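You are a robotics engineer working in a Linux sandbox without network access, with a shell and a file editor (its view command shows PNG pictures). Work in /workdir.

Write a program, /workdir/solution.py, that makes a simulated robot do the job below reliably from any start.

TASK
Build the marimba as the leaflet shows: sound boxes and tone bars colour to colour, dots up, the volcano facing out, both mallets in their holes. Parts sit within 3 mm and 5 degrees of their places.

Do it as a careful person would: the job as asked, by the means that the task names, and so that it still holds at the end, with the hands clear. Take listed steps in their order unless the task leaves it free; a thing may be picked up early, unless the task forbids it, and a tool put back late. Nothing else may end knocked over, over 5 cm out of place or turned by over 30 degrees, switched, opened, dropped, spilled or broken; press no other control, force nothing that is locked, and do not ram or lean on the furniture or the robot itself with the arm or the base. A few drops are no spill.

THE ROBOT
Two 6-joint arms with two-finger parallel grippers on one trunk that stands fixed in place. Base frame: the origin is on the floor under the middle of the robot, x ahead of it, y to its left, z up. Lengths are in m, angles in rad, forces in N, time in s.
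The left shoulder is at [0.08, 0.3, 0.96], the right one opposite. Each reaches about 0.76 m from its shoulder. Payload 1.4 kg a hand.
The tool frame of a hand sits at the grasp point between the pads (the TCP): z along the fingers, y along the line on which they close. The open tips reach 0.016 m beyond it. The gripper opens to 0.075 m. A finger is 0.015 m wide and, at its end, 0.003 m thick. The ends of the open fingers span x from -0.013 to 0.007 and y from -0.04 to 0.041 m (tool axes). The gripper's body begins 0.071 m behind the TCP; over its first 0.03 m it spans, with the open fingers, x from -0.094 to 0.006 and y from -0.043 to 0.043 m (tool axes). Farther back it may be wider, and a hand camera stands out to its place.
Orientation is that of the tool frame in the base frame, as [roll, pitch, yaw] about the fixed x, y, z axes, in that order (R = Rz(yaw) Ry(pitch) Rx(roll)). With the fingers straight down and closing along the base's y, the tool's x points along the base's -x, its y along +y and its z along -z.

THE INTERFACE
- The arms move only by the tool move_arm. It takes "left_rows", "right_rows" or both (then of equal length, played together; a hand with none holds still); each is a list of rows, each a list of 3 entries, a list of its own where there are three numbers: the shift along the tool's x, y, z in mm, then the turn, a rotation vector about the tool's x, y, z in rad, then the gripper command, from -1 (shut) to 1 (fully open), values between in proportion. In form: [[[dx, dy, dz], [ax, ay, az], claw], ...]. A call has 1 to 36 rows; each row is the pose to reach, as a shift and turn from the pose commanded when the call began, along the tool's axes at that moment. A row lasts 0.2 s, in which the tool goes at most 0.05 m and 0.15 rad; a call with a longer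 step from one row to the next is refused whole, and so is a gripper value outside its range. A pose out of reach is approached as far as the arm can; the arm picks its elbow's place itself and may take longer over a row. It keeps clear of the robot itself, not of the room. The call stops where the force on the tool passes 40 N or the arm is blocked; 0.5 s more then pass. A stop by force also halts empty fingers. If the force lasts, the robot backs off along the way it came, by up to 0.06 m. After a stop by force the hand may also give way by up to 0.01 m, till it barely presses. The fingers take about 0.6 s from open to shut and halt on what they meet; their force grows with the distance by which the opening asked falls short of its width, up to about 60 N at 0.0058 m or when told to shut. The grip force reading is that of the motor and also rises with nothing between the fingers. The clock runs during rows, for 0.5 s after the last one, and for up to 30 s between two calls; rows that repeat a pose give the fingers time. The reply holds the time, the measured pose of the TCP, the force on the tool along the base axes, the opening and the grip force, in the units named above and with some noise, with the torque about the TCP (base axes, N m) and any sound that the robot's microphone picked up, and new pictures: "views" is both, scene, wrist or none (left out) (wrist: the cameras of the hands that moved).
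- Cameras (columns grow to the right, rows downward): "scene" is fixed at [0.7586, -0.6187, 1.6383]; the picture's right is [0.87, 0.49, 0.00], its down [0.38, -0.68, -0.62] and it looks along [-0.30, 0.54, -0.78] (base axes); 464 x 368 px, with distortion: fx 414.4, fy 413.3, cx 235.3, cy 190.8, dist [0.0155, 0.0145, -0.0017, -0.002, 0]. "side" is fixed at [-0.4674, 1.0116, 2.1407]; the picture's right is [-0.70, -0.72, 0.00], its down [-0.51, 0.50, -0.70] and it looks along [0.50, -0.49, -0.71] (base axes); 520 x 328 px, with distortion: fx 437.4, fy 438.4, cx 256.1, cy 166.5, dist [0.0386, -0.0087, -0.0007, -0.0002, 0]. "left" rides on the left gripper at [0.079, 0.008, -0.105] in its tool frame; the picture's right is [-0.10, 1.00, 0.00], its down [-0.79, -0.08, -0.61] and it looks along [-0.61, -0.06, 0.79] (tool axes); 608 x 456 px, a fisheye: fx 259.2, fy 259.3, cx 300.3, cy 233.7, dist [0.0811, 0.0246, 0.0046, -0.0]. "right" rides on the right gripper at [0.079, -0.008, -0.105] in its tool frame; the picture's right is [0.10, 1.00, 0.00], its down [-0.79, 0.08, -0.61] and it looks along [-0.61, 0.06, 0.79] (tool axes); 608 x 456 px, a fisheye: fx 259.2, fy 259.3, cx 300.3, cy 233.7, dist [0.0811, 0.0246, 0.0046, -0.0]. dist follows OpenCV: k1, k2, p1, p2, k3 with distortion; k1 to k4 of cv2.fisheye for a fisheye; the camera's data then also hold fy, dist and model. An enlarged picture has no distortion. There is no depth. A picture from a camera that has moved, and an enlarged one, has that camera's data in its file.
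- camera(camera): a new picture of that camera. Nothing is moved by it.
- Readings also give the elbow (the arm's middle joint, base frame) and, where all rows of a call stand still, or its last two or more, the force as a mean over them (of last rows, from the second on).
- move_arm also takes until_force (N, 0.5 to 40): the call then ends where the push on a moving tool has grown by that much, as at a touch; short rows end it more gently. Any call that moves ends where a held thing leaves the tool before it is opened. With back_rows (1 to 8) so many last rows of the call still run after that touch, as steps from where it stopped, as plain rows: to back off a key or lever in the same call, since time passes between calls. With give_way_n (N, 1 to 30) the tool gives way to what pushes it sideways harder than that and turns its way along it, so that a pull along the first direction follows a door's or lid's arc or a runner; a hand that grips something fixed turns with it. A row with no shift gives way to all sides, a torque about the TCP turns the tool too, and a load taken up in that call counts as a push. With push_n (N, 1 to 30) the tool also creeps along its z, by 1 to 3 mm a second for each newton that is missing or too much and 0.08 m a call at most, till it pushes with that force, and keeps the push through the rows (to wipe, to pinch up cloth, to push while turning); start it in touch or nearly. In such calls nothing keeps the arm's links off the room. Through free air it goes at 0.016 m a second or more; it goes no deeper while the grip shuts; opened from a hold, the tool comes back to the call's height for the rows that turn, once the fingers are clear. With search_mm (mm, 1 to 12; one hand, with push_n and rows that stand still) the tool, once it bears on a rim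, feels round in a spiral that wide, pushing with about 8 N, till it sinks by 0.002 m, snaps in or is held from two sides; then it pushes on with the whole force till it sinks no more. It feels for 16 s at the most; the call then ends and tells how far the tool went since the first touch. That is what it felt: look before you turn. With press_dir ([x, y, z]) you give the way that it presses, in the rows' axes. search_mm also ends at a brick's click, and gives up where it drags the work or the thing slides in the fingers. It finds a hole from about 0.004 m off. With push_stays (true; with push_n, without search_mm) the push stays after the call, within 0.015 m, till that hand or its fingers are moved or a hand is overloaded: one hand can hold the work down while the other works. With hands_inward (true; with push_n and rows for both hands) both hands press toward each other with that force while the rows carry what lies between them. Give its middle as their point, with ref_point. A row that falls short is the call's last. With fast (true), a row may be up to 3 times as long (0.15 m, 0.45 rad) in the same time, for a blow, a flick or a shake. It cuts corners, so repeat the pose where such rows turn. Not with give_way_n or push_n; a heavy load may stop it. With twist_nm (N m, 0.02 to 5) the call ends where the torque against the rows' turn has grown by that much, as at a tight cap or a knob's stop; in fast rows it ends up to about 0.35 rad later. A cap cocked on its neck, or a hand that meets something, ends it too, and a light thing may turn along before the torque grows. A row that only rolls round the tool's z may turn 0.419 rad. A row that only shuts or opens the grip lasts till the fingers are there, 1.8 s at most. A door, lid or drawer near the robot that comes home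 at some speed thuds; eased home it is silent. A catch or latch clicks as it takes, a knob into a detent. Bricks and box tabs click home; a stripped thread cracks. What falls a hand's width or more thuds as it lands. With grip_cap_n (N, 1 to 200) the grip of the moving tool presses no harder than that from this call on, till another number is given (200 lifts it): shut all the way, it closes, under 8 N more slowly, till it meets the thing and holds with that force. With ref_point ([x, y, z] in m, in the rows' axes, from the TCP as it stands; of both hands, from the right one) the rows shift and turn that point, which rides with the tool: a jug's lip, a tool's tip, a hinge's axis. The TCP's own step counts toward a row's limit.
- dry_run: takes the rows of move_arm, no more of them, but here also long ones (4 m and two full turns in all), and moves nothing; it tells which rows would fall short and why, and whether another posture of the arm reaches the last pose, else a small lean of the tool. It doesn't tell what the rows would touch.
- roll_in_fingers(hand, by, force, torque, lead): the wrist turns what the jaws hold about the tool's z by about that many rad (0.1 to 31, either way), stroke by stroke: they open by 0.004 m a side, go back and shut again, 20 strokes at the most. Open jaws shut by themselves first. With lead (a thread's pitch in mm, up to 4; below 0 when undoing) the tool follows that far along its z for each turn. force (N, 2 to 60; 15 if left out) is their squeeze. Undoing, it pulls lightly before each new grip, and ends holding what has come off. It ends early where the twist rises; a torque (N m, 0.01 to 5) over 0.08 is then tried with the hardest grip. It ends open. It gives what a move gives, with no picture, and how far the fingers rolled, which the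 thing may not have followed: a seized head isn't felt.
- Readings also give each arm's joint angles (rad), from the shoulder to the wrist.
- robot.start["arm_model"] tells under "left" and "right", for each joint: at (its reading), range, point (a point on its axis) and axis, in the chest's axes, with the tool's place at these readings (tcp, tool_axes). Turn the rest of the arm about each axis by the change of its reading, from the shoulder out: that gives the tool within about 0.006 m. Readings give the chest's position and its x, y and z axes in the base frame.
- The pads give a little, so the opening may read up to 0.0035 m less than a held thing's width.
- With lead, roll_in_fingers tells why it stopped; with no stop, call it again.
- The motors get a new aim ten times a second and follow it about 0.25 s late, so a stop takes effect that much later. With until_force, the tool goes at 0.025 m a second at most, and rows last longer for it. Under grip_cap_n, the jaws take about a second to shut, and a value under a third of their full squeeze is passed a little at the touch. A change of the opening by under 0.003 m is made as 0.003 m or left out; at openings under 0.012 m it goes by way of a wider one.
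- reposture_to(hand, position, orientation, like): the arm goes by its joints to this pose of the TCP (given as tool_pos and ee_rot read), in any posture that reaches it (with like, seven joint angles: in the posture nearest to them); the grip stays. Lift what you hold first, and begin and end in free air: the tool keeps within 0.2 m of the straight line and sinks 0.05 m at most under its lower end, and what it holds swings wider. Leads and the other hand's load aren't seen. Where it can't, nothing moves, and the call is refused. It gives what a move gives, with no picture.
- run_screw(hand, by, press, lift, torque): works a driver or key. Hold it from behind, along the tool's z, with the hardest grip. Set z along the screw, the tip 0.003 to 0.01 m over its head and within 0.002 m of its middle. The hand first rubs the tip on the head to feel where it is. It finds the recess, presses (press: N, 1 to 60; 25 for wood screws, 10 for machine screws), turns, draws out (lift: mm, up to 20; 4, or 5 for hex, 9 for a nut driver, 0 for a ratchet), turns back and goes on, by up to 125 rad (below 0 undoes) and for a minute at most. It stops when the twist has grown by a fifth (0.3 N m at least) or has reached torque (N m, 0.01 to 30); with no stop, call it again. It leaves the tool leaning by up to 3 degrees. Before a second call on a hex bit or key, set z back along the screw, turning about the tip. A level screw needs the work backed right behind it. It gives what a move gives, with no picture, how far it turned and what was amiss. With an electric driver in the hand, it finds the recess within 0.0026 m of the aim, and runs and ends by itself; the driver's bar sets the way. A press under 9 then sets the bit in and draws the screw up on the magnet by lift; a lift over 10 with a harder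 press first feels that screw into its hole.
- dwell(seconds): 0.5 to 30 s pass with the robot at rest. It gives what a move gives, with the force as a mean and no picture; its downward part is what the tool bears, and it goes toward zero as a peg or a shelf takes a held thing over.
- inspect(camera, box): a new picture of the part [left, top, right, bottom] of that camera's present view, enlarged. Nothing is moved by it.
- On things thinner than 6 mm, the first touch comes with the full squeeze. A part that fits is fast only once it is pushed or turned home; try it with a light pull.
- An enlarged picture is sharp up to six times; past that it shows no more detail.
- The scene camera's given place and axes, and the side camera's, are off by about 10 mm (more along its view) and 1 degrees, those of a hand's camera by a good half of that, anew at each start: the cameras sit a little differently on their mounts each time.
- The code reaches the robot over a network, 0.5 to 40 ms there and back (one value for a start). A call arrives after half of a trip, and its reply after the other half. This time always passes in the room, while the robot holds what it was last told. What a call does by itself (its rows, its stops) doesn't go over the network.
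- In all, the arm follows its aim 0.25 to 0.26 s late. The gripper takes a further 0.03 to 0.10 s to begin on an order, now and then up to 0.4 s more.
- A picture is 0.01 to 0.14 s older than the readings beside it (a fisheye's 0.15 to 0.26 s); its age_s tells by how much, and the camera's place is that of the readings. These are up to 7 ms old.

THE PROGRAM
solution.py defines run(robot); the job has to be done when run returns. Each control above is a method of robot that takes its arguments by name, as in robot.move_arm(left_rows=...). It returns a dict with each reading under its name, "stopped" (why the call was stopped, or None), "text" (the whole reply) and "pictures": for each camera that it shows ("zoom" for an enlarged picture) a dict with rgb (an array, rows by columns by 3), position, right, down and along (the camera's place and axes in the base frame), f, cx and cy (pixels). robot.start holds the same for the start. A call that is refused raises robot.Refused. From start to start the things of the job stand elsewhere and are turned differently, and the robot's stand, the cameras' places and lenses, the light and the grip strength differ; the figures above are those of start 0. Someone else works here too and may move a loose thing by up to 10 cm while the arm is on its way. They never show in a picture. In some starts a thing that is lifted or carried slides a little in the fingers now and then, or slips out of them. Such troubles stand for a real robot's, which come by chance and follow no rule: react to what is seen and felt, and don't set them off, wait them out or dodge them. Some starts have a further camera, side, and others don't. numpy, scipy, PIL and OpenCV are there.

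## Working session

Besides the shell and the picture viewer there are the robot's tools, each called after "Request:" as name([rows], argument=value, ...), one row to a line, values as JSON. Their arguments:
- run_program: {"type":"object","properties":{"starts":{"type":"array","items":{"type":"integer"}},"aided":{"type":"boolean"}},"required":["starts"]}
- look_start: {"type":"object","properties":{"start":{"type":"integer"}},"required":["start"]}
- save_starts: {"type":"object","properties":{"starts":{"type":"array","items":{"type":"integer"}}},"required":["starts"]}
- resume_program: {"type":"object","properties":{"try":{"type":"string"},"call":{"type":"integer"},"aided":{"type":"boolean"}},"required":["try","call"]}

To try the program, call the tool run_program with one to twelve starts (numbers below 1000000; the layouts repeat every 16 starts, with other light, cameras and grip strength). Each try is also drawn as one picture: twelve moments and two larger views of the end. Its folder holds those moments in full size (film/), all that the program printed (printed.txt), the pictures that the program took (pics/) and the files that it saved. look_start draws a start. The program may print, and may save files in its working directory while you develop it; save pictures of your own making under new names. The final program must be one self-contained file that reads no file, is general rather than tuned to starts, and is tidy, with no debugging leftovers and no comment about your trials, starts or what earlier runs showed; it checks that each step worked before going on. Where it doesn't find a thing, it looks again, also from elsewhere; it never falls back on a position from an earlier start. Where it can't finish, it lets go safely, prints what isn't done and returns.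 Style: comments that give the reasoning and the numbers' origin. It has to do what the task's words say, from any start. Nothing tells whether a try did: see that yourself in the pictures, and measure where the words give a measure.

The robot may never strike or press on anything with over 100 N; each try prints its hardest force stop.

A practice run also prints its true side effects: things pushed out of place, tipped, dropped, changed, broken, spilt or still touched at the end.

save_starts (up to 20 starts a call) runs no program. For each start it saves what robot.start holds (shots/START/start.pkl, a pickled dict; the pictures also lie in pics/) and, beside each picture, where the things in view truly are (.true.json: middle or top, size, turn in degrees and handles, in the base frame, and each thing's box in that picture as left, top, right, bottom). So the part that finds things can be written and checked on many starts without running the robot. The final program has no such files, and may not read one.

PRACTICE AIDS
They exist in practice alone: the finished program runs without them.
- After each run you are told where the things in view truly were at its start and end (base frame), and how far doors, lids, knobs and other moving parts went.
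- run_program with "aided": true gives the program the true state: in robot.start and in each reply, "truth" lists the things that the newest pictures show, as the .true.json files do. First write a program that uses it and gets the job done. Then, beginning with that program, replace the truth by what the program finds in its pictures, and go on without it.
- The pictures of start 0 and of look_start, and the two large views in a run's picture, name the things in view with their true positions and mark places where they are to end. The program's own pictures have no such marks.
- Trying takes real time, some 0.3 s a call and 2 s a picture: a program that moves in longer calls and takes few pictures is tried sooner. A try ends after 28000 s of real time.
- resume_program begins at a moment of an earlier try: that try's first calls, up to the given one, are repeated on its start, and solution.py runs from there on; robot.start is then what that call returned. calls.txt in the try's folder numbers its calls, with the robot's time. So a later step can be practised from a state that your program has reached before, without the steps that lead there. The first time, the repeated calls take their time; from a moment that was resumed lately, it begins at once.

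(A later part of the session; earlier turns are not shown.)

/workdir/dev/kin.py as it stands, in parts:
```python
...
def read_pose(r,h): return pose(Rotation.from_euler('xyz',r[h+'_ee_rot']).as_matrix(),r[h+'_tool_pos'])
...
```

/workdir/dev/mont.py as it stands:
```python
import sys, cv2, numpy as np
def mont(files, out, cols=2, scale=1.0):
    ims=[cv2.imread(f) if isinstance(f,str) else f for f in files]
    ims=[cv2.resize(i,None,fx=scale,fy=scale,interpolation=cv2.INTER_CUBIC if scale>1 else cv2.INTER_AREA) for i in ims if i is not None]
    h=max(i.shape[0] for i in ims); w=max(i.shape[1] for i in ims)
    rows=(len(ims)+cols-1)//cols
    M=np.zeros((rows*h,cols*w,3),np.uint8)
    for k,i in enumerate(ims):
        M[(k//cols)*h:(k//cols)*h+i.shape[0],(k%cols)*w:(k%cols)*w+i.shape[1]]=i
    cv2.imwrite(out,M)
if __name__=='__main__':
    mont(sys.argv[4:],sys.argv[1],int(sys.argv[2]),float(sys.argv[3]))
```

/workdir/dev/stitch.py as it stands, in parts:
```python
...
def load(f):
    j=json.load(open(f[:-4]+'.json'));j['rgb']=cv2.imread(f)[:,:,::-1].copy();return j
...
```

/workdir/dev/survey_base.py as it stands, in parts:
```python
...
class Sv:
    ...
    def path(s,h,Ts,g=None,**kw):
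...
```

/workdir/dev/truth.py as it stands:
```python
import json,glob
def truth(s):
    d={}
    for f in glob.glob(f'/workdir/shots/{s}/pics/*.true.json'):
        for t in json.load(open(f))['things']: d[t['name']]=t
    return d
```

```bash
cd /workdir; python3 - <<'E'
import pickle,sys
sys.path.insert(0,'dev');from mont import mont
L=pickle.load(open('runs/006_start9/log.pkl','rb'))
mont([e['pics']['zoom']['rgb'][:,:,::-1] for e in L if e['tag']=='zoom_scene'],'v/a.png',4,1.0)
E
```

```text
(no output)
```

View /workdir/v/a.png

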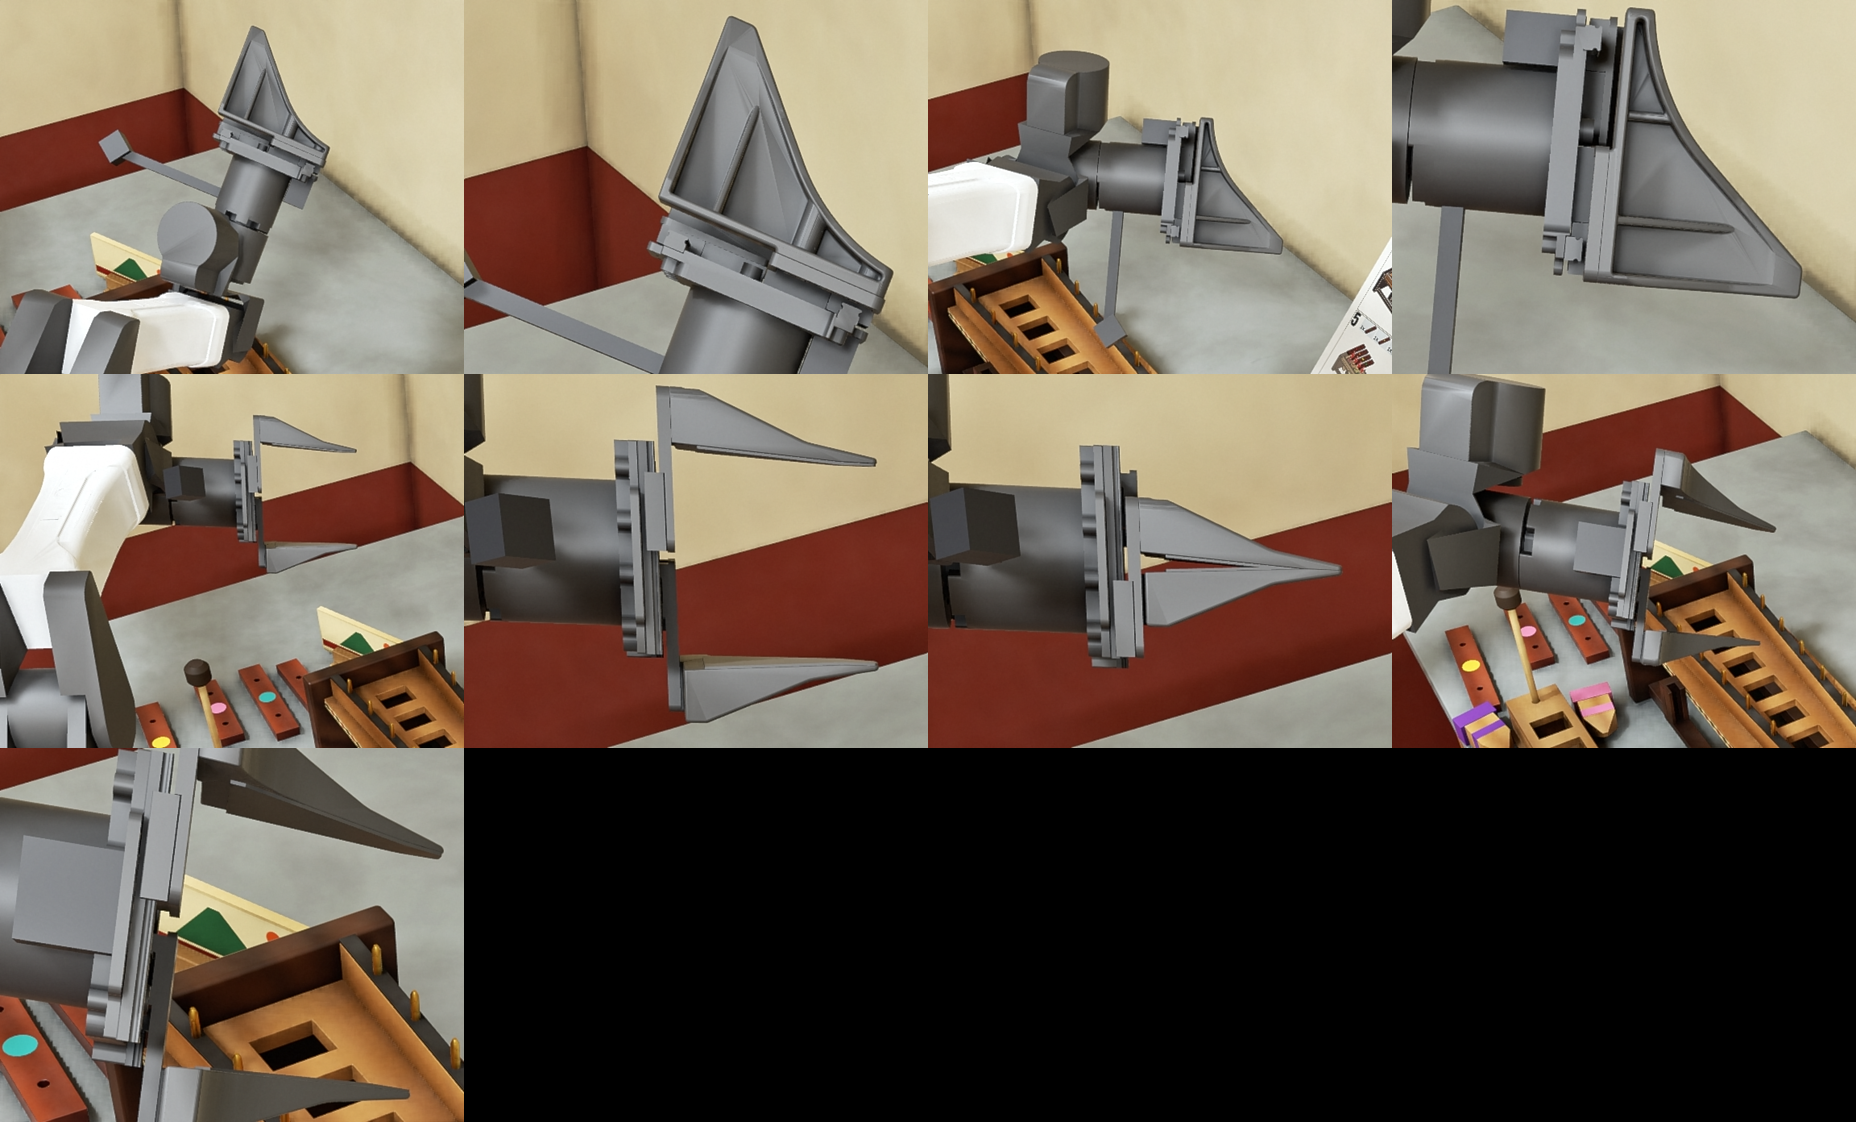

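```bash
cd /workdir; awk '{print $2,$4}' runs/006_start9/calls.txt | awk 'NR>1{d=$1-p; if(d>8) printf "%d:%s:%.0f ",NR,$2,d} {p=$1}'; echo; ls -l --time-style=full-iso runs/006_start9/pics | awk '{print $7,$9}' | sed -n '2p;20p;60p;100p;140p;180p'; python3 - <<'E'
import pickle,sys
sys.path.insert(0,'dev');from mont import mont
L=pickle.load(open('runs/006_start9/log.pkl','rb'))
a=[e['pics']['zoom']['rgb'][:,:,::-1] for e in L if e['tag']=='fingzoom_right']
b=[e['pics']['zoom']['rgb'][:,:,::-1] for e in L if e['tag']=='zoom_right']
c=[e['pics']['right']['rgb'][:,:,::-1] for e in L if e['tag']=='cam_right']
mont([a[0],a[2],a[4],b[0],b[2],c[2]],'v/a.png',3,1.0)
print([(e['r']['right_width']) for e in L if e['tag']=='move_right'][-6:], L[-1]['r'].keys())
E
```

```text
139:move_arm:10 158:move_arm:10 
00:00:00.000000000 000_left.json
00:00:00.000000000 019_zoom.json
00:00:00.000000000 080_left.json
00:00:00.000000000 117_zoom.json
00:00:00.000000000 172_zoom.json
[0.0749, 0.0559, 0.0379, 0.019, 0.0, 0.075] dict_keys(['stopped', 'text', '2.31 times; it has an f, cx and cy of its own', 'truth'])
```

View /workdir/v/a.png

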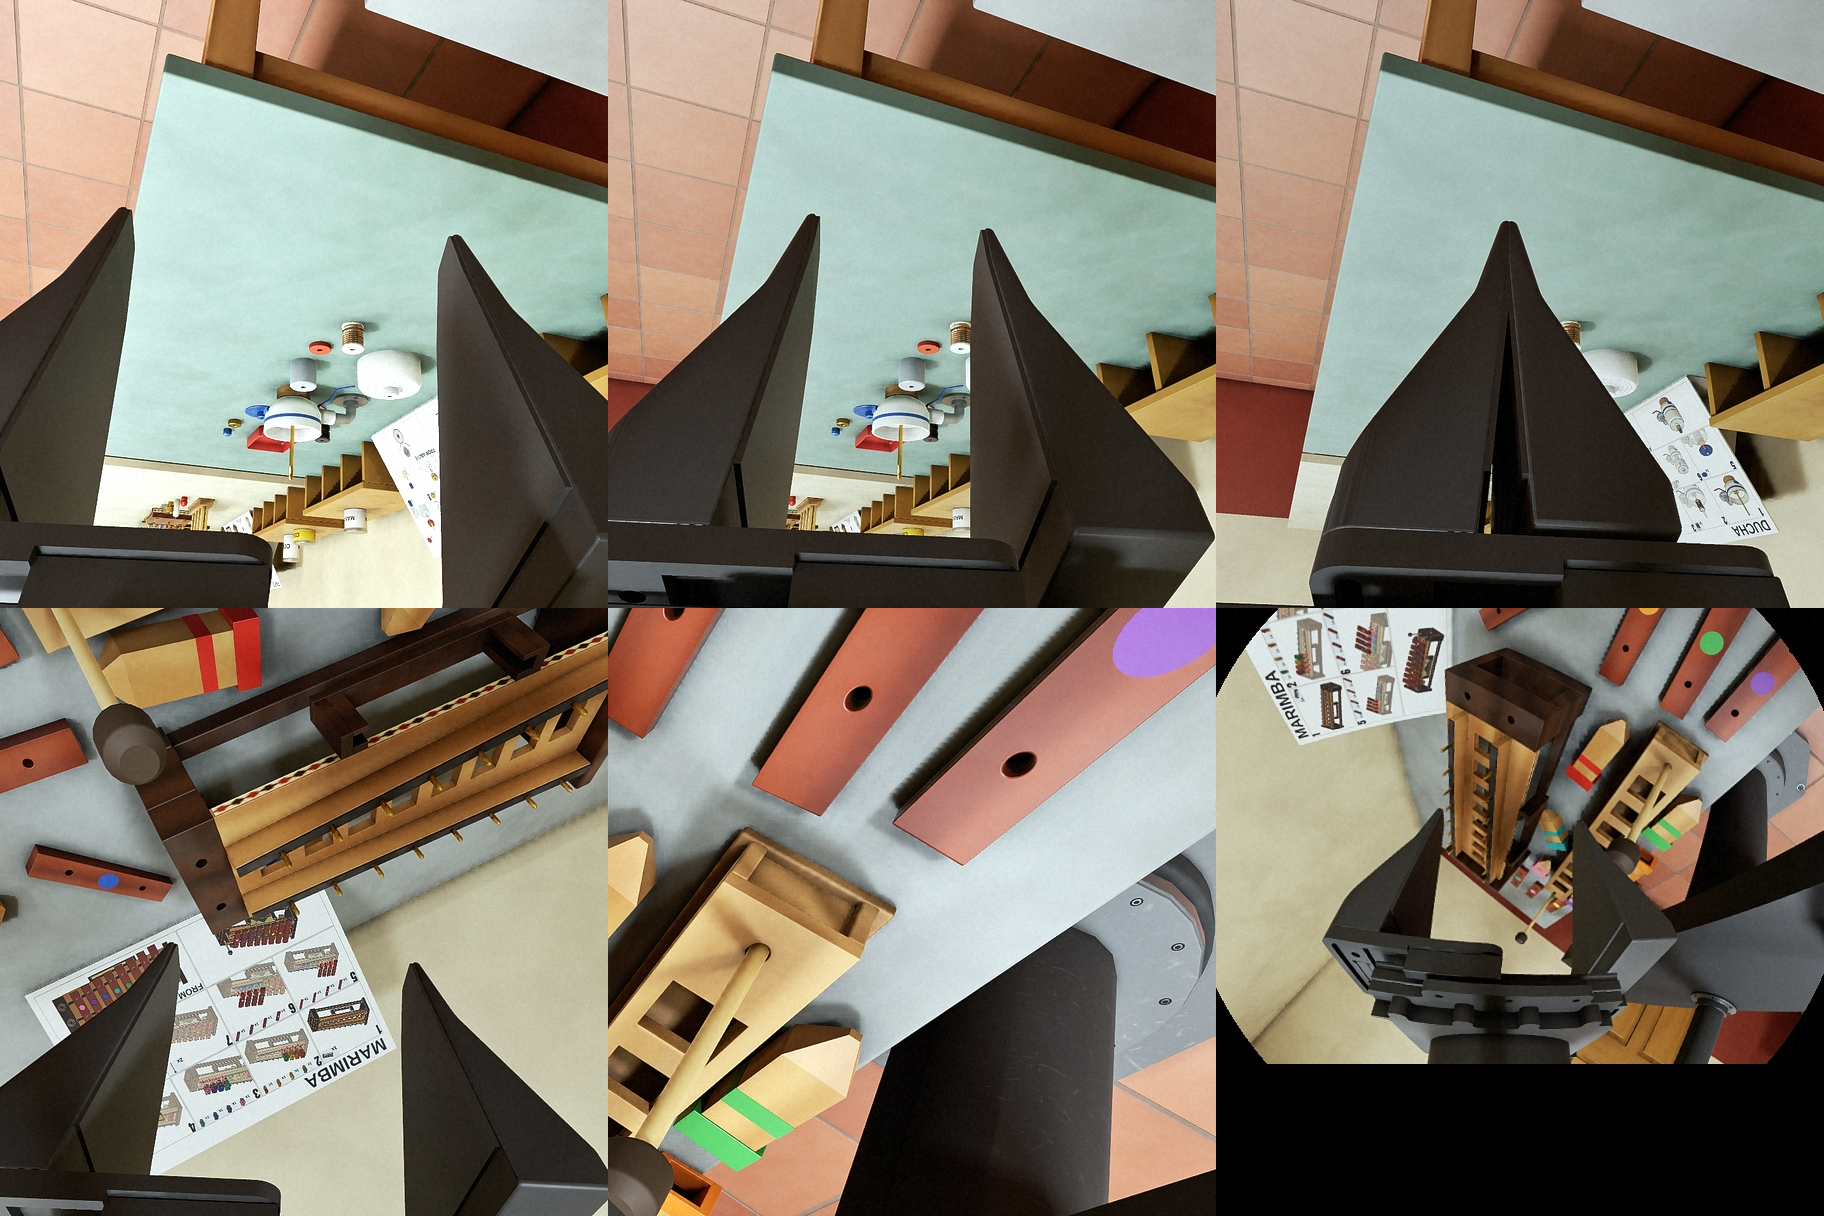

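```bash
cd /workdir; python3 - <<'E'
import pickle,sys,cv2
sys.path.insert(0,'dev');from mont import mont
from kin import *
L=pickle.load(open('runs/006_start9/log.pkl','rb'))
Z=[];last=None
for e in L:
    if e['tag']=='move_right': last=e['r']
    if e['tag']=='zoom_scene': Z.append((e['pics']['zoom'],read_pose(last,'right')))
def rect(k,ax,off,tip,ref,zr,s,W):
    # rectify by two picked points: tip (tool z=16) and a direction reference
    p,T=Z[k];d=np.linalg.norm(T[:3,3]+T[:3,:3]@off-p['position']);c=np.array([p['right'],p['down'],p['along']])@(T[:3,3]+T[:3,:3]@off-p['position'])
    print(k,'px/mm',p['f']/c[2]/1000,d)
    im=cv2.resize(p['rgb'][:,:,::-1],None,fx=2,fy=2,interpolation=cv2.INTER_CUBIC)
    return im
mont([rect(k,0,o,0,0,0,0,0) for k,o in ((2,[-.04,0,-.1]),(3,[0,-.05,-.03]),(5,[0,0,-.03]),(7,[-.05,0,-.1]))],'v/a.png',2,1.0)
E
```

```text
2 px/mm 1.1621844161015162 0.9419916311046596
3 px/mm 2.5609699496155667 0.895121811499508
5 px/mm 2.4655216091730616 0.9857532869896751
7 px/mm 1.5746373827419782 0.7017782775781309
```

View /workdir/v/a.png

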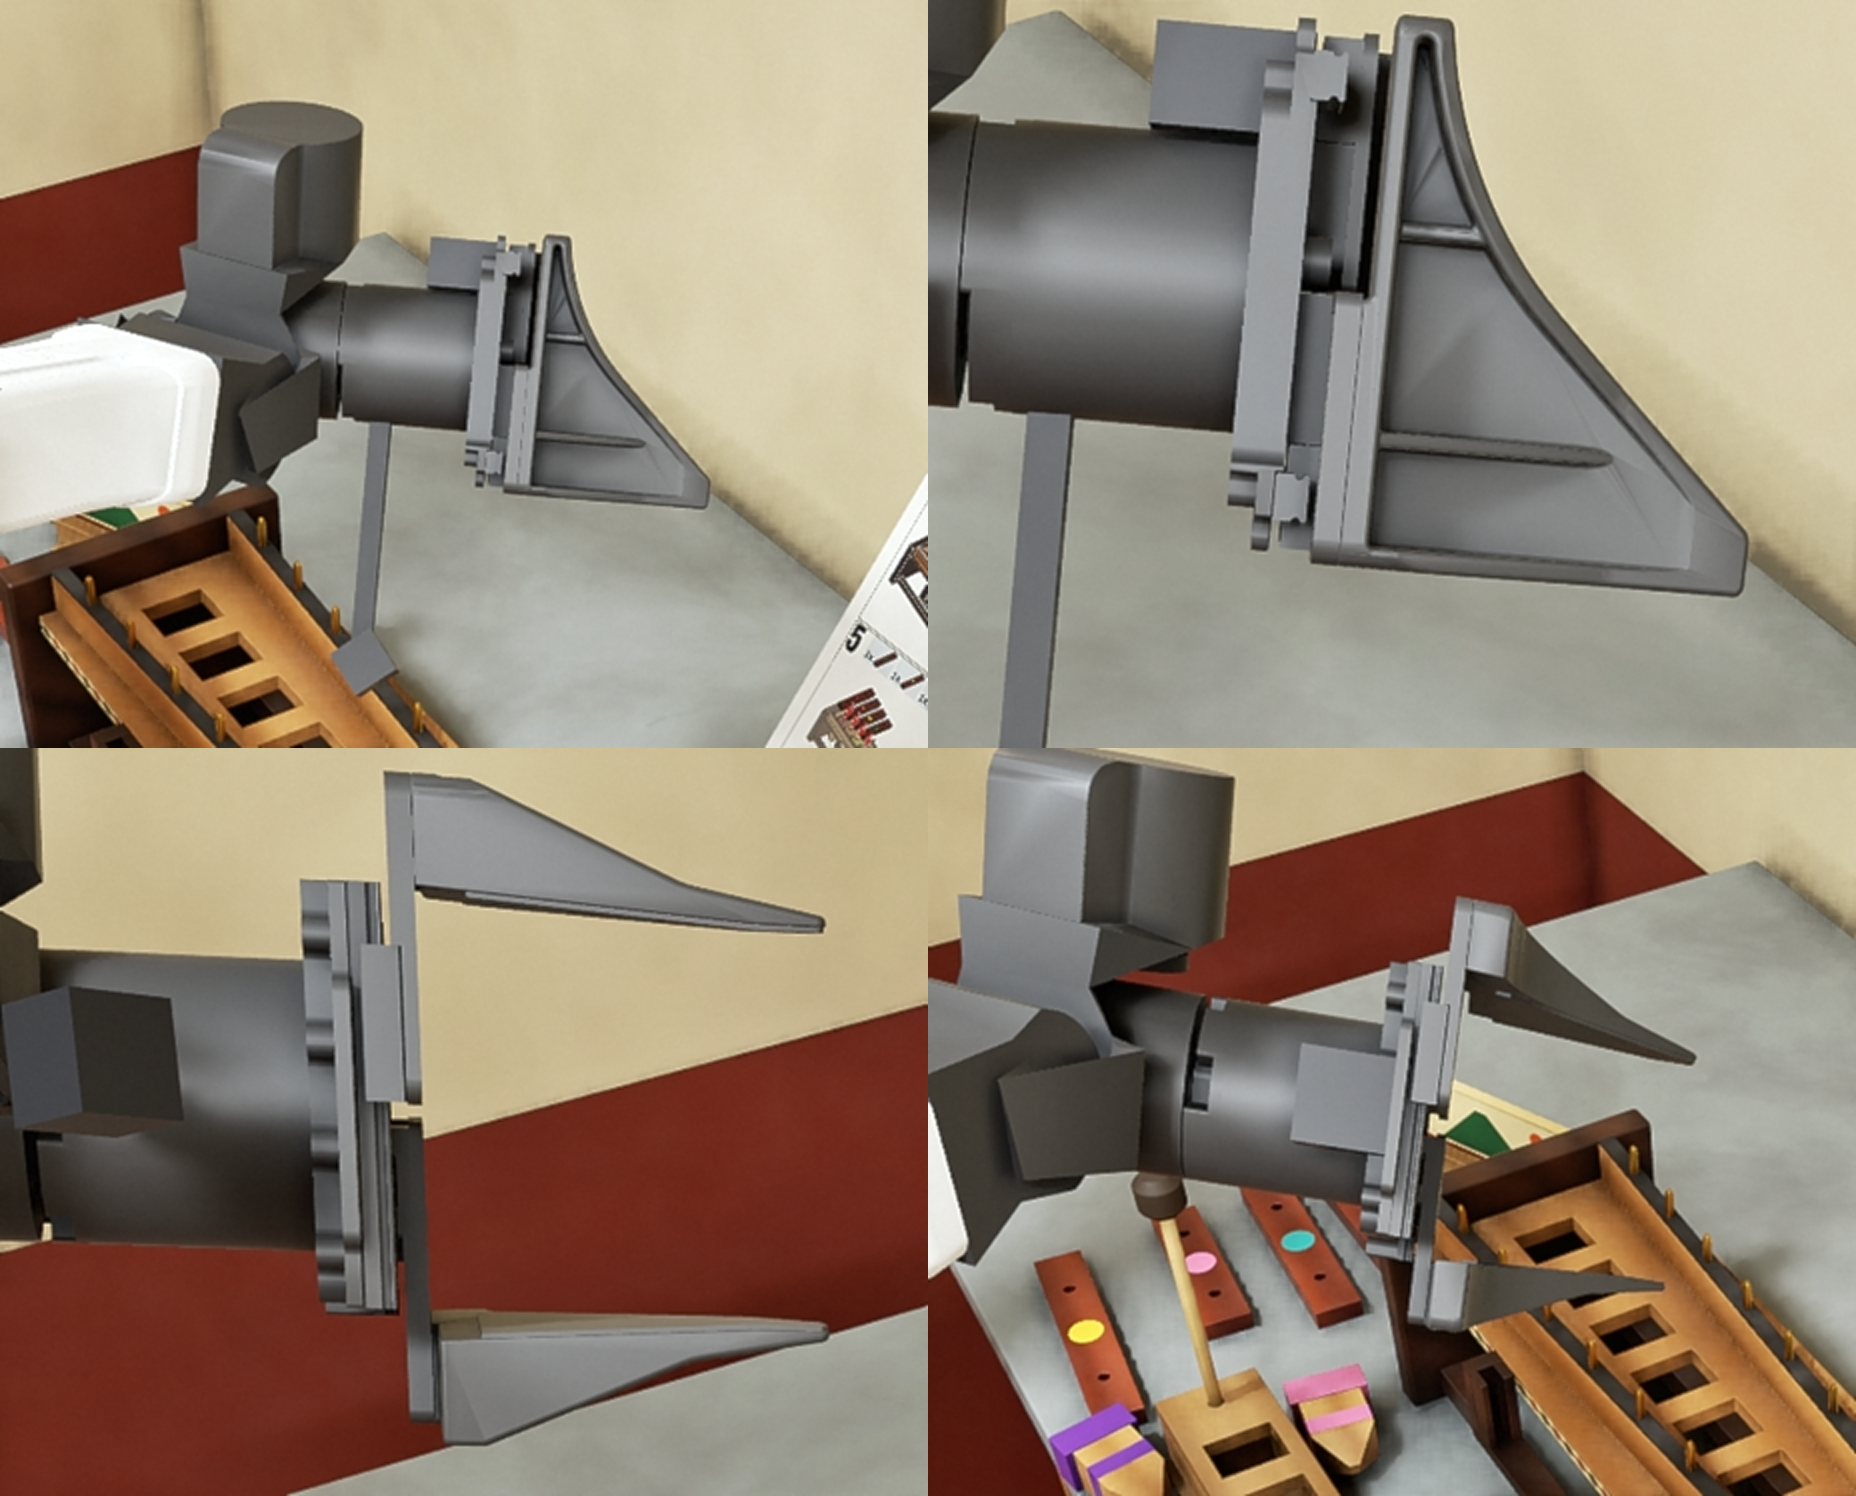

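```bash
cd /workdir; mkdir -p src; cat > src/a_geom.py <<'E'
import itertools

import cv2
import numpy as np
from scipy.spatial import ConvexHull
from scipy.spatial.transform import Rotation

# ======================================================================================
# Rigid motions
# ======================================================================================

MM = 1e-3
DEG = np.pi / 180
UP = np.array([0.0, 0.0, 1.0])


def turn_about(axis, angle):
    """Rotation matrices about the x, y or z axis (0, 1, 2); angle may be an array."""
    angle = np.asarray(angle, float)
    R = np.zeros(angle.shape + (3, 3))
    i, j = (axis + 1) % 3, (axis + 2) % 3
    R[..., axis, axis] = 1
    R[..., i, i] = R[..., j, j] = np.cos(angle)
    R[..., j, i] = np.sin(angle)
    R[..., i, j] = -np.sin(angle)
    return R


def rx(angle):
    return turn_about(0, angle)


def ry(angle):
    return turn_about(1, angle)


def rz(angle):
    return turn_about(2, angle)


def pose(R=np.eye(3), p=(0, 0, 0)):
    """4 x 4 poses from rotations and positions; either may be a stack."""
    R, p = np.asarray(R, float), np.asarray(p, float)
    T = np.zeros(np.broadcast_shapes(R.shape[:-2], p.shape[:-1]) + (4, 4))
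    T[..., :3, :3], T[..., :3, 3], T[..., 3, 3] = R, p, 1
    return T


def shift(p):
    return pose(p=p)


def inv(T):
    Rt = np.swapaxes(T[..., :3, :3], -1, -2)
    return pose(Rt, -(Rt @ T[..., :3, 3:])[..., 0])


def carry(T, points):
    """Points (n, 3) of a body, seen from where the body has the pose or poses T."""
    return np.asarray(points) @ np.swapaxes(T[..., :3, :3], -1, -2) + T[..., None, :3, 3]


def spot(T, point):
    return T[..., :3, :3] @ np.asarray(point, float) + T[..., :3, 3]


def rexp(v):
    return Rotation.from_rotvec(v).as_matrix()


def rlog(R):
    return Rotation.from_matrix(R).as_rotvec()


def norm(v):
    return np.linalg.norm(v, axis=-1)


def unit(v):
    v = np.asarray(v, float)
    return v / np.maximum(norm(v), 1e-12)[..., None]


def gap(A, B):
    """Distance and angle between two poses."""
    return norm(A[:3, 3] - B[:3, 3]), norm(rlog(A[:3, :3].T @ B[:3, :3]))


def blend(A, B, shares):
    """Poses on the straight way from A to B."""
    shares = np.asarray(shares, float)[..., None]
    turn = rlog(A[:3, :3].T @ B[:3, :3])
    return pose(A[:3, :3] @ rexp(shares * turn), A[:3, 3] + shares * (B[:3, 3] - A[:3, 3]))


def heading(T):
    return np.arctan2(T[1, 0], T[0, 0])


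def grid(*axes):
    return np.array(list(itertools.product(*axes)), float)
E
cat > src/b_shape.py <<'E'
# ======================================================================================
# Shapes: unions of convex pieces, which can be hit by rays and whose edges can be sought
# ======================================================================================

# What a surface is made of, with its usual sRGB colour where the table looks mid grey.
PAINTS = {
    "red": (200, 45, 38), "orange": (226, 128, 48), "yellow": (228, 200, 70), "green": (76, 168, 72),
    "teal": (58, 162, 150), "blue": (52, 86, 186), "purple": (122, 62, 170), "pink": (222, 140, 180),
    "wood": (186, 132, 72), "dark": (58, 34, 24), "felt": (52, 50, 46), "brass": (160, 105, 35),
    "bar": (140, 60, 42), "hole": (22, 12, 8), "cream": (216, 200, 148), "stick": (198, 160, 96),
    "head": (66, 52, 42), "robot": (50, 47, 47), "table": (150, 150, 148), "paper": (215, 215, 212),
    "pine": (28, 88, 44), "maroon": (120, 22, 18), "unknown": (150, 130, 110),
}
PAINT = {name: k for k, name in enumerate(PAINTS)}
COLOURS = list(PAINTS)[:8]
EDGE_STEP = 1.5 * MM


def cuboid(xs, ys, zs):
    return grid(xs, ys, zs)


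def frustum(*levels):
    """Rectangles (half x, half y, z) round the z axis."""
    return np.vstack([grid((-x, x), (-y, y), (z,)) for x, y, z in levels])


def lathe(x, y, levels, sides=12):
    """Circles (radius, z) round an upright axis, as polygons of the same mean radius."""
    a = (np.arange(sides) + 0.5) * 2 * np.pi / sides
    grow = 2 / (1 + np.cos(np.pi / sides))
    return np.vstack([np.c_[x + r * grow * np.cos(a), y + r * grow * np.sin(a), np.full(sides, z)]
                      for r, z in levels])


class Shape:
    """pieces: (corners in mm, paint[, "round" or "mute"]). Of a round piece only the outline
    and the sharp rims show as edges; a mute piece hides things but its edges aren't sought.
    blocks: the coarser boxes that the hands keep clear of, as (xs, ys, zs[, yaw]) in mm."""

    def __init__(self, pieces, blocks=()):
        self.corners = [np.asarray(piece[0], float) * MM for piece in pieces]
        self.paints = np.array([PAINT[piece[1]] for piece in pieces])
        planes = [self.faces(corners) for corners in self.corners]
        most = max(map(len, planes))
        padded = np.array([np.vstack([p, np.tile(p[0], (most - len(p), 1))]) for p in planes], np.float32)
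        self.normals, self.offsets = padded[..., :3].copy(), padded[..., 3].copy()
        self.centres = np.array([(c.min(0) + c.max(0)) / 2 for c in self.corners], np.float32)
        self.radii = np.array([norm(c - m).max() for c, m in zip(self.corners, self.centres)], np.float32)
        everything = np.vstack(self.corners)
        self.low, self.high = everything.min(0), everything.max(0)
        self.middle, self.radius = (self.low + self.high) / 2, norm(self.high - self.low) / 2
        self.hull = everything[ConvexHull(everything).vertices]
        self.sample_edges(planes, [piece[2] if len(piece) > 2 else "" for piece in pieces])
        self.blocks = [(pose(rz(b[3] if len(b) > 3 else 0), np.mean(b[:3], 1) * MM), np.ptp(b[:3], 1) * MM / 2)
                       for b in blocks]

    @staticmethod
    def faces(corners):
        found = []
        for plane in ConvexHull(corners).equations:
            if not any(np.abs(plane - other).max() < 1e-5 for other in found):
                found.append(plane)
        return np.array(found)

    def sample_edges(self, planes, styles):
        rows = []
        for k, (corners, faces, style) in enumerate(zip(self.corners, planes, styles)):
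            if style == "mute":
                continue
            on = np.abs(corners @ faces[:, :3].T + faces[:, 3]) < 1e-6
            for i, j in zip(*np.nonzero(np.triu(on.astype(int) @ on.T >= 2, 1))):
                first, second = faces[on[i] & on[j], :3][:2]
                length = norm(corners[j] - corners[i])
                count = int(round(length / EDGE_STEP + 0.1))
                soft = style == "round" and first @ second > 0.68
                for share in (np.arange(count) + 0.5) / max(count, 1):
                    rows.append([*(corners[i] + share * (corners[j] - corners[i])),
                                 *(corners[j] - corners[i]) / length, *first, *second, soft, k, i, j, share])
        rows = np.array(rows).reshape(-1, 17)
        outside = rows[:, :3] + 0.2 * MM * unit(rows[:, 6:9] + rows[:, 9:12])
        rows = rows[self.depth_inside(outside) < 0]
        # In random order, so that any leading share of the samples is spread over all the edges.
        rows = rows[np.random.default_rng(0).permutation(len(rows))]
        self.edge_points, self.edge_ways = rows[:, :3], rows[:, 3:6]
        self.edge_faces, self.edge_soft = rows[:, 6:12].reshape(-1, 2, 3), rows[:, 12] > 0
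        self.edge_source = rows[:, 13:]

    def depth_inside(self, points):
        """How deep each point lies in the shape; below zero outside."""
        return np.max([-(points @ n.T + d).max(1) for n, d in zip(self.normals, self.offsets)], 0)

    def cast(self, origin, rays):
        """For the unit rays that hit: their index, the distance, the piece and the face's normal."""
        origin, rays = origin.astype(np.float32), rays.astype(np.float32)
        towards = self.centres - origin
        along = rays @ towards.T
        ray, piece = np.nonzero((along ** 2 > (towards ** 2).sum(1) - self.radii ** 2) & (along > -self.radii))
        slope = np.einsum("pkc,pc->pk", self.normals[piece], rays[ray])
        slope[np.abs(slope) < 1e-9] = 1e-9
        reach = -(self.normals @ origin + self.offsets)[piece] / slope
        entries = np.where(slope < 0, reach, -np.inf)
        face, entry = entries.argmax(1), entries.max(1)
        hits = np.nonzero((entry < np.where(slope > 0, reach, np.inf).min(1)) & (entry > 0))[0]
        hits = hits[np.argsort(entry[hits])]
        hits = hits[np.unique(ray[hits], return_index=True)[1]]
        return ray[hits], entry[hits], piece[hits], self.normals[piece[hits], face[hits]]


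class Thing:
    """A shape at a pose in the base frame."""

    def __init__(self, name, shape, T):
        self.name, self.shape, self.T = name, shape, T

    @property
    def centre(self):
        return spot(self.T, self.shape.middle)


def trace(origin, rays, things):
    """What each ray meets first: distance, index of the thing (-1: none), paint, normal."""
    depth, owner = np.full(len(rays), 9.0), np.full(len(rays), -1)
    paint, normal = np.full(len(rays), PAINT["unknown"]), np.tile(UP, (len(rays), 1))
    for k, thing in enumerate(things):
        towards, R = thing.centre - origin, thing.T[:3, :3]
        along = rays @ towards
        near = np.nonzero((along ** 2 > towards @ towards - thing.shape.radius ** 2)
                          & (along > -thing.shape.radius))[0]
        if len(near):
            ray, distance, piece, face = thing.shape.cast((origin - thing.T[:3, 3]) @ R, rays[near] @ R)
            first = distance < depth[near[ray]]
            ray = near[ray[first]]
            depth[ray], owner[ray] = distance[first], k
            paint[ray], normal[ray] = thing.shape.paints[piece[first]], face[first] @ R.T
    return depth, owner, paint, normal
E
cat > src/d_fit.py <<'E'
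# ======================================================================================
# Pictures, and fitting shapes to the edges in them
# ======================================================================================

# Shadows and gloss change lightness far more than hue, so lightness counts less in an edge.
LAB_WEIGHTS = np.array([0.6, 1.0, 1.0], np.float32)


def to_lab(rgb):
    return cv2.cvtColor(np.asarray(rgb, np.float32) / 255, cv2.COLOR_RGB2Lab) * LAB_WEIGHTS


PAINT_LAB = to_lab([list(PAINTS.values())])[0]


class View:
    """An enlarged (so undistorted) picture with its camera's pose T: x right, y down, z along."""

    def __init__(self, picture, T=None, gains=(1, 1, 1)):
        self.raw, self.f = picture["rgb"], picture["f"]
        self.centre = np.array([picture["cx"], picture["cy"]], float)
        self.size = np.array(self.raw.shape[1::-1])
        self.T = camera_pose(picture) if T is None else T
        self.balance(gains)

    def balance(self, gains):
        self.gains = np.asarray(gains, np.float32)
        self.rgb = np.minimum(self.raw * self.gains, 255)
        self.lab = cv2.GaussianBlur(to_lab(self.rgb), (0, 0), 0.7)
        self.slopes = {}

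    @property
    def eye(self):
        return self.T[:3, 3]

    def project(self, points):
        """Pixels and depths of points in the base frame."""
        local = (points - self.eye) @ self.T[:3, :3]
        return local[..., :2] / np.maximum(local[..., 2:], 1e-3) * self.f + self.centre, local[..., 2]

    def rays(self, pixels):
        flat = (pixels - self.centre) / self.f
        return unit(np.concatenate([flat, np.ones_like(flat[..., :1])], -1)) @ self.T[:3, :3].T

    def holds(self, pixels, border=3):
        return ((pixels > border) & (pixels < self.size - 1 - border)).all(-1)

    def slope(self, level):
        """Colour gradients of the picture at 1 / 2**level of its size."""
        if level not in self.slopes:
            small = self.lab
            for _ in range(level):
                small = cv2.pyrDown(small)
            self.slopes[level] = [cv2.Sobel(small, -1, dx, 1 - dx, scale=1 / 8) for dx in (1, 0)]
        return self.slopes[level]


def camera_pose(picture):
    axes = np.array([picture["right"], picture["down"], picture["along"]]).T
    return pose(rexp(rlog(axes)), picture["position"])


def lookup(image, pixels, smooth=True):
    """Values of an image at an array (n, m, 2) of pixels."""
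    return cv2.remap(image, np.ascontiguousarray(pixels, np.float32), None,
                     cv2.INTER_LINEAR if smooth else cv2.INTER_NEAREST, borderMode=cv2.BORDER_REPLICATE)


class Edges:
    """The points on the edges of `sought` that a view should show, with the colour step
    expected across each. `scene` is everything that can hide them or lie behind them."""

    def __init__(self, view, sought, scene, spacing=4.0, most=900):
        self.view = view
        found = [self.candidates(thing, scene.index(thing), spacing, most) for thing in sought]
        points, ways, owner, index = (np.concatenate(column) for column in zip(*found))
        pixels, depth = view.project(points)
        tangent = unit(view.project(points + 0.1 * MM * ways)[0] - pixels)
        across = tangent[:, ::-1] * [-1, 1]
        # A ray a little to each side tells whether the edge is in sight and what it divides.
        sides = [trace(view.eye, view.rays(pixels + step * across), scene) for step in (-0.9, 0.9)]
        (d0, o0, p0, n0), (d1, o1, p1, n1) = sides
        distance = norm(points - view.eye)
        slack = 1 * MM + 5 * distance / view.f
        jump = np.abs(d0 - d1) > 2 * slack
        keep = ((np.abs(np.minimum(d0, d1) - distance) < slack) & ((o0 == owner) | (o1 == owner))
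                & ((p0 != p1) | jump | ((n0 * n1).sum(1) < 0.8)))
        step = PAINT_LAB[p1] - PAINT_LAB[p0]
        plain = (norm(step) < 12) | (p0 == PAINT["unknown"]) | (p1 == PAINT["unknown"])
        self.points, self.pixels, self.across = points[keep], pixels[keep], across[keep]
        self.depth, self.owner, self.index = depth[keep], owner[keep], index[keep]
        self.step, self.plain = unit(step[keep]).astype(np.float32), plain[keep]
        self.scene = scene

    def candidates(self, thing, owner, spacing, most):
        shape, view = thing.shape, self.view
        sight = spot(inv(thing.T), view.eye) - shape.edge_points
        facing = np.einsum("nfc,nc->nf", shape.edge_faces, sight) > 0
        shown = np.where(shape.edge_soft, facing[:, 0] != facing[:, 1], facing.any(1))
        points = carry(thing.T, shape.edge_points)
        pixels, depth = view.project(points)
        length = EDGE_STEP * view.f / np.maximum(depth, 0.01) * norm(np.cross(shape.edge_ways, unit(sight)))
        rank = np.arange(len(points)) / max(len(points), 1) * spacing / np.maximum(length, 1e-6)
        index = np.nonzero(shown & (rank < 1) & (depth > 0.03) & view.holds(pixels))[0]
        index = index[np.argsort(rank[index])[:most]]
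        return points[index], shape.edge_ways[index] @ thing.T[:3, :3].T, np.full(len(index), owner), index

    def __len__(self):
        return len(self.points)

    def motion(self, freedoms):
        """Pixels moved by each point for a unit of each freedom: (n, 2, 6 * len(freedoms))."""
        view = self.view
        flat = (self.pixels - view.centre) / view.f
        axes = view.T[:3, :3].T
        pull = (axes[:2] - flat[:, :, None] * axes[2]) * (view.f / self.depth)[:, None, None]
        columns = []
        for freedom in freedoms:
            moves = np.array([thing in freedom.members for thing in self.scene], float)[self.owner]
            moves -= view in freedom.members
            twist = np.concatenate([pull, np.cross((self.points - freedom.centre)[:, None], pull)], 2)
            columns.append(moves[:, None, None] * twist @ freedom.basis)
        return np.concatenate(columns, 2)

    def strength(self, slope, chosen=slice(None)):
        """The part of colour slopes (n, m, 3) across the edges that is of the expected kind."""
        size = np.sqrt(np.einsum("nmc,nmc->nm", slope, slope)) + 1e-3
        along = np.maximum(np.einsum("nmc,nc->nm", slope, self.step[chosen]), 0)
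        return np.where(self.plain[chosen, None], 0.6 * size, along * along / size)

    def seek(self, reach):
        """The peaks of strength within `reach` pixels: offsets (n, m) and heights from 0 to 1."""
        steps = np.arange(-reach - 2, reach + 3.0)
        line = self.pixels[:, None] + steps[:, None] * self.across[:, None]
        beside = self.across[:, None, ::-1] * [-1.2, 1.2]
        colours = sum(lookup(self.view.lab, line + k * beside) for k in (-1, 0, 1)) / 3
        strength = self.strength((colours[:, 2:] - colours[:, :-2]) / 2)
        before, middle, after = strength[:, :-2], strength[:, 1:-1], strength[:, 2:]
        peak = (middle > before) & (middle >= after) & (middle > 0.8)
        offsets = steps[2:-2] + (before - after) / np.minimum(2 * (before + after - 2 * middle), -1e-6) * peak
        return offsets, peak * middle / (middle + 3)

    def agreement(self):
        """For each point, from 0 to 1, how surely the picture has its edge just there."""
        if not len(self):
            return np.zeros(0)
        offsets, heights = self.seek(3)
        width = np.maximum(1.3, 0.6 * MM * self.view.f / self.depth)[:, None]
        return (np.minimum(2 * heights, 1) * np.exp(-0.5 * (offsets / width) ** 2)).max(1)


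class Freedom:
    """Things and views that may move together, by about `shifts` and `turns` along the axes of `pivot`."""

    def __init__(self, members, pivot, shifts, turns):
        self.members, self.centre, self.moved = list(members), pivot[:3, 3].copy(), np.zeros(6)
        self.basis = np.zeros((6, 6))
        self.basis[:3, :3], self.basis[3:, 3:] = pivot[:3, :3] * shifts, pivot[:3, :3] * turns

    def move(self, amount):
        twist = self.basis @ amount
        change = shift(self.centre + twist[:3]) @ pose(rexp(twist[3:])) @ shift(-self.centre)
        for member in self.members:
            member.T = change @ member.T
        self.centre, self.moved = self.centre + twist[:3], self.moved + amount


def apply_moves(freedoms, amounts):
    for freedom, amount in zip(freedoms, amounts.reshape(-1, 6)):
        freedom.move(amount)


def fit_roughly(views, sought, scene, freedoms, tries=500, rounds=7):
    """Cross-entropy search through the freedoms' range, on ever finer copies of the pictures."""
    sets = []
    for view in views:
        edges = Edges(view, sought, scene, spacing=5, most=2400 // len(sought) + 100)
        chosen = np.lexsort((np.random.default_rng(0).random(len(edges)), edges.plain))[:max(400 // len(views), 150)]
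        if len(chosen) > 5:
            sets.append((edges, chosen, edges.motion(freedoms)[chosen].astype(np.float32)))
    if not sets:
        return
    rng = np.random.default_rng(1)
    moved = np.concatenate([freedom.moved for freedom in freedoms])
    mean, spread = np.zeros(len(moved)), np.eye(len(moved)) * 1.3
    for _ in range(rounds):
        trials = mean + rng.standard_normal((tries, len(mean))) @ spread.T
        trials[0] = mean
        score, count, finest = 0, 0, True
        for edges, chosen, motion in sets:
            scatter = np.sqrt(((motion @ spread) ** 2).sum((1, 2)).mean())
            level = int(np.clip(np.log2(scatter / 2.5 + 1e-6), 0, 3))
            finest &= scatter < 2
            pixels = edges.pixels[chosen, None] + np.swapaxes(motion @ trials.T.astype(np.float32), 1, 2)
            across = edges.across[chosen].astype(np.float32)
            slope = sum(lookup(image, pixels / 2 ** level, False) * across[:, k, None, None]
                        for k, image in enumerate(edges.view.slope(level)))
            strength = edges.strength(slope, chosen)
            score, count = score + (strength / (strength + 3)).sum(0), count + len(chosen)
        best = trials[np.argsort(0.002 * ((trials + moved) ** 2).sum(1) - score / count)[:tries // 12]]
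        mean = best.mean(0)
        spread = np.linalg.cholesky(np.cov(best.T) + 0.15 * spread @ spread.T + 1e-9 * np.eye(len(mean)))
        if finest:
            break
    apply_moves(freedoms, mean)


def fit_finely(views, sought, scene, freedoms, reaches=(6, 3), most=700):
    """Robust least squares on the nearest fitting edges. Gives the covariance of the freedoms."""
    size = 6 * len(freedoms)
    information = np.eye(size)
    for reach in reaches:
        sets = [edges for edges in (Edges(view, sought, scene, most=most) for view in views) if len(edges)]
        if not sets:
            break
        slope = np.vstack([np.einsum("nc,nck->nk", e.across, e.motion(freedoms)) for e in sets])
        offsets, heights = (np.vstack(column) for column in zip(*[e.seek(reach) for e in sets]))
        # Neighbouring points err alike, so each counts as a reading good to 2 px or 1 mm.
        trust = np.concatenate([np.where(e.plain, 0.6, 1) / (4 + (MM * e.view.f / e.depth) ** 2 / 2) for e in sets])
        moved, amounts = np.concatenate([freedom.moved for freedom in freedoms]), np.zeros(size)
        for width in np.geomspace(reach / 1.5, max(reach / 4, 0.9), 6):
            misses = offsets - (slope @ amounts)[:, None]
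            weights = heights * np.exp(-0.5 * (misses / width) ** 2)
            pick = np.arange(len(misses)), weights.argmax(1)
            weighted = slope * (weights[pick] * trust)[:, None]
            information = weighted.T @ slope + np.eye(size)
            amounts = np.linalg.solve(information, weighted.T @ offsets[pick] - moved)
        apply_moves(freedoms, amounts)
    return np.linalg.inv(information)


def fit(views, sought, scene, freedoms):
    fit_roughly(views, sought, scene, freedoms)
    return fit_finely(views, sought, scene, freedoms)


def match(views, thing, scene):
    """How well a thing's clear edges agree with the pictures (0 to 1), and how many are in sight."""
    scores = [edges.agreement()[~edges.plain] for edges in (Edges(view, [thing], scene) for view in views)]
    scores = np.concatenate(scores)
    return scores.sum() / (len(scores) + 3), len(scores)
E
cat > dev/lib.py <<'E'
import sys,glob,json,pickle,os,time
sys.path.insert(0,'/workdir/dev')
def load_src(*names):
    for f in sorted(glob.glob('/workdir/src/*.py')):
        if not names or os.path.basename(f)[0] in names: exec(compile(open(f).read(),f,'exec'),globals())
load_src(*os.environ.get('SRC',''))
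np.set_printoptions(precision=2,suppress=True,linewidth=170)
from mont import mont
from truth import truth
def load_pic(f):
    j=json.load(open(f[:-4]+'.json'));j['rgb']=cv2.imread(f)[:,:,::-1].copy();return j
def overlay(view,sought,scene,scale=1,crop=None,spacing=2,col=None):
    im=cv2.resize(view.raw[:,:,::-1],None,fx=scale,fy=scale,interpolation=cv2.INTER_CUBIC)
    e=Edges(view,sought,scene,spacing=spacing,most=9000);a=e.agreement()
    for u,s,p in zip((e.pixels+.5)*scale-.5,a,e.plain):
        c=col or ((0,255,0) if s>.5 else (255,128,0) if p else (255,0,255))
        x,y=int(round(u[0])),int(round(u[1]));im[y:y+1+(scale>1.6),x:x+1+(scale>1.6)]=c
    if crop is not None:
        uv=view.project(np.vstack([carry(t.T,t.shape.hull) for t in crop]))[0]*scale
        lo=np.maximum(uv.min(0)-15,0).astype(int);hi=(uv.max(0)+15).astype(int);im=im[lo[1]:hi[1],lo[0]:hi[0]]
    return im
def unfish(p,f=230,W=760,H=620):
    K=np.array([[p['f'],0,p['cx']],[0,p['fy'],p['cy']],[0,0,1]]);N=np.array([[f,0,W/2],[0,f,H/2+20],[0,0,1.]])
    m=cv2.fisheye.initUndistortRectifyMap(K,np.array(p['dist'],float),np.eye(3),N,(W,H),cv2.CV_32FC1)
    o=dict(p);o.update(rgb=cv2.remap(p['rgb'],*m,cv2.INTER_CUBIC,borderMode=cv2.BORDER_REPLICATE),f=f,cx=N[0,2],cy=N[1,2]);return o
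E
python3 - <<'E'
import cv2,sys
sys.path.insert(0,'/workdir/dev');from mont import mont
a=cv2.imread('/workdir/v/m9_0.png');b=cv2.imread('/workdir/v/m13_1.png');c=cv2.imread('/workdir/v/m9_1.png');d=cv2.imread('/workdir/v/m8_0.png');e=cv2.imread('/workdir/v/m13_0.png')
g=lambda i:(255*(i/255.)**.6).astype('uint8')
mont([g(a[510:820,500:800]),g(b[330:640,500:800]),g(c[290:600,380:680]),g(d[490:800,330:630]),a[840:1150,620:920],g(a[790:1100,880:1180])],'/workdir/v/a.png',3,2.1)
E
```

```text
(no output)
```

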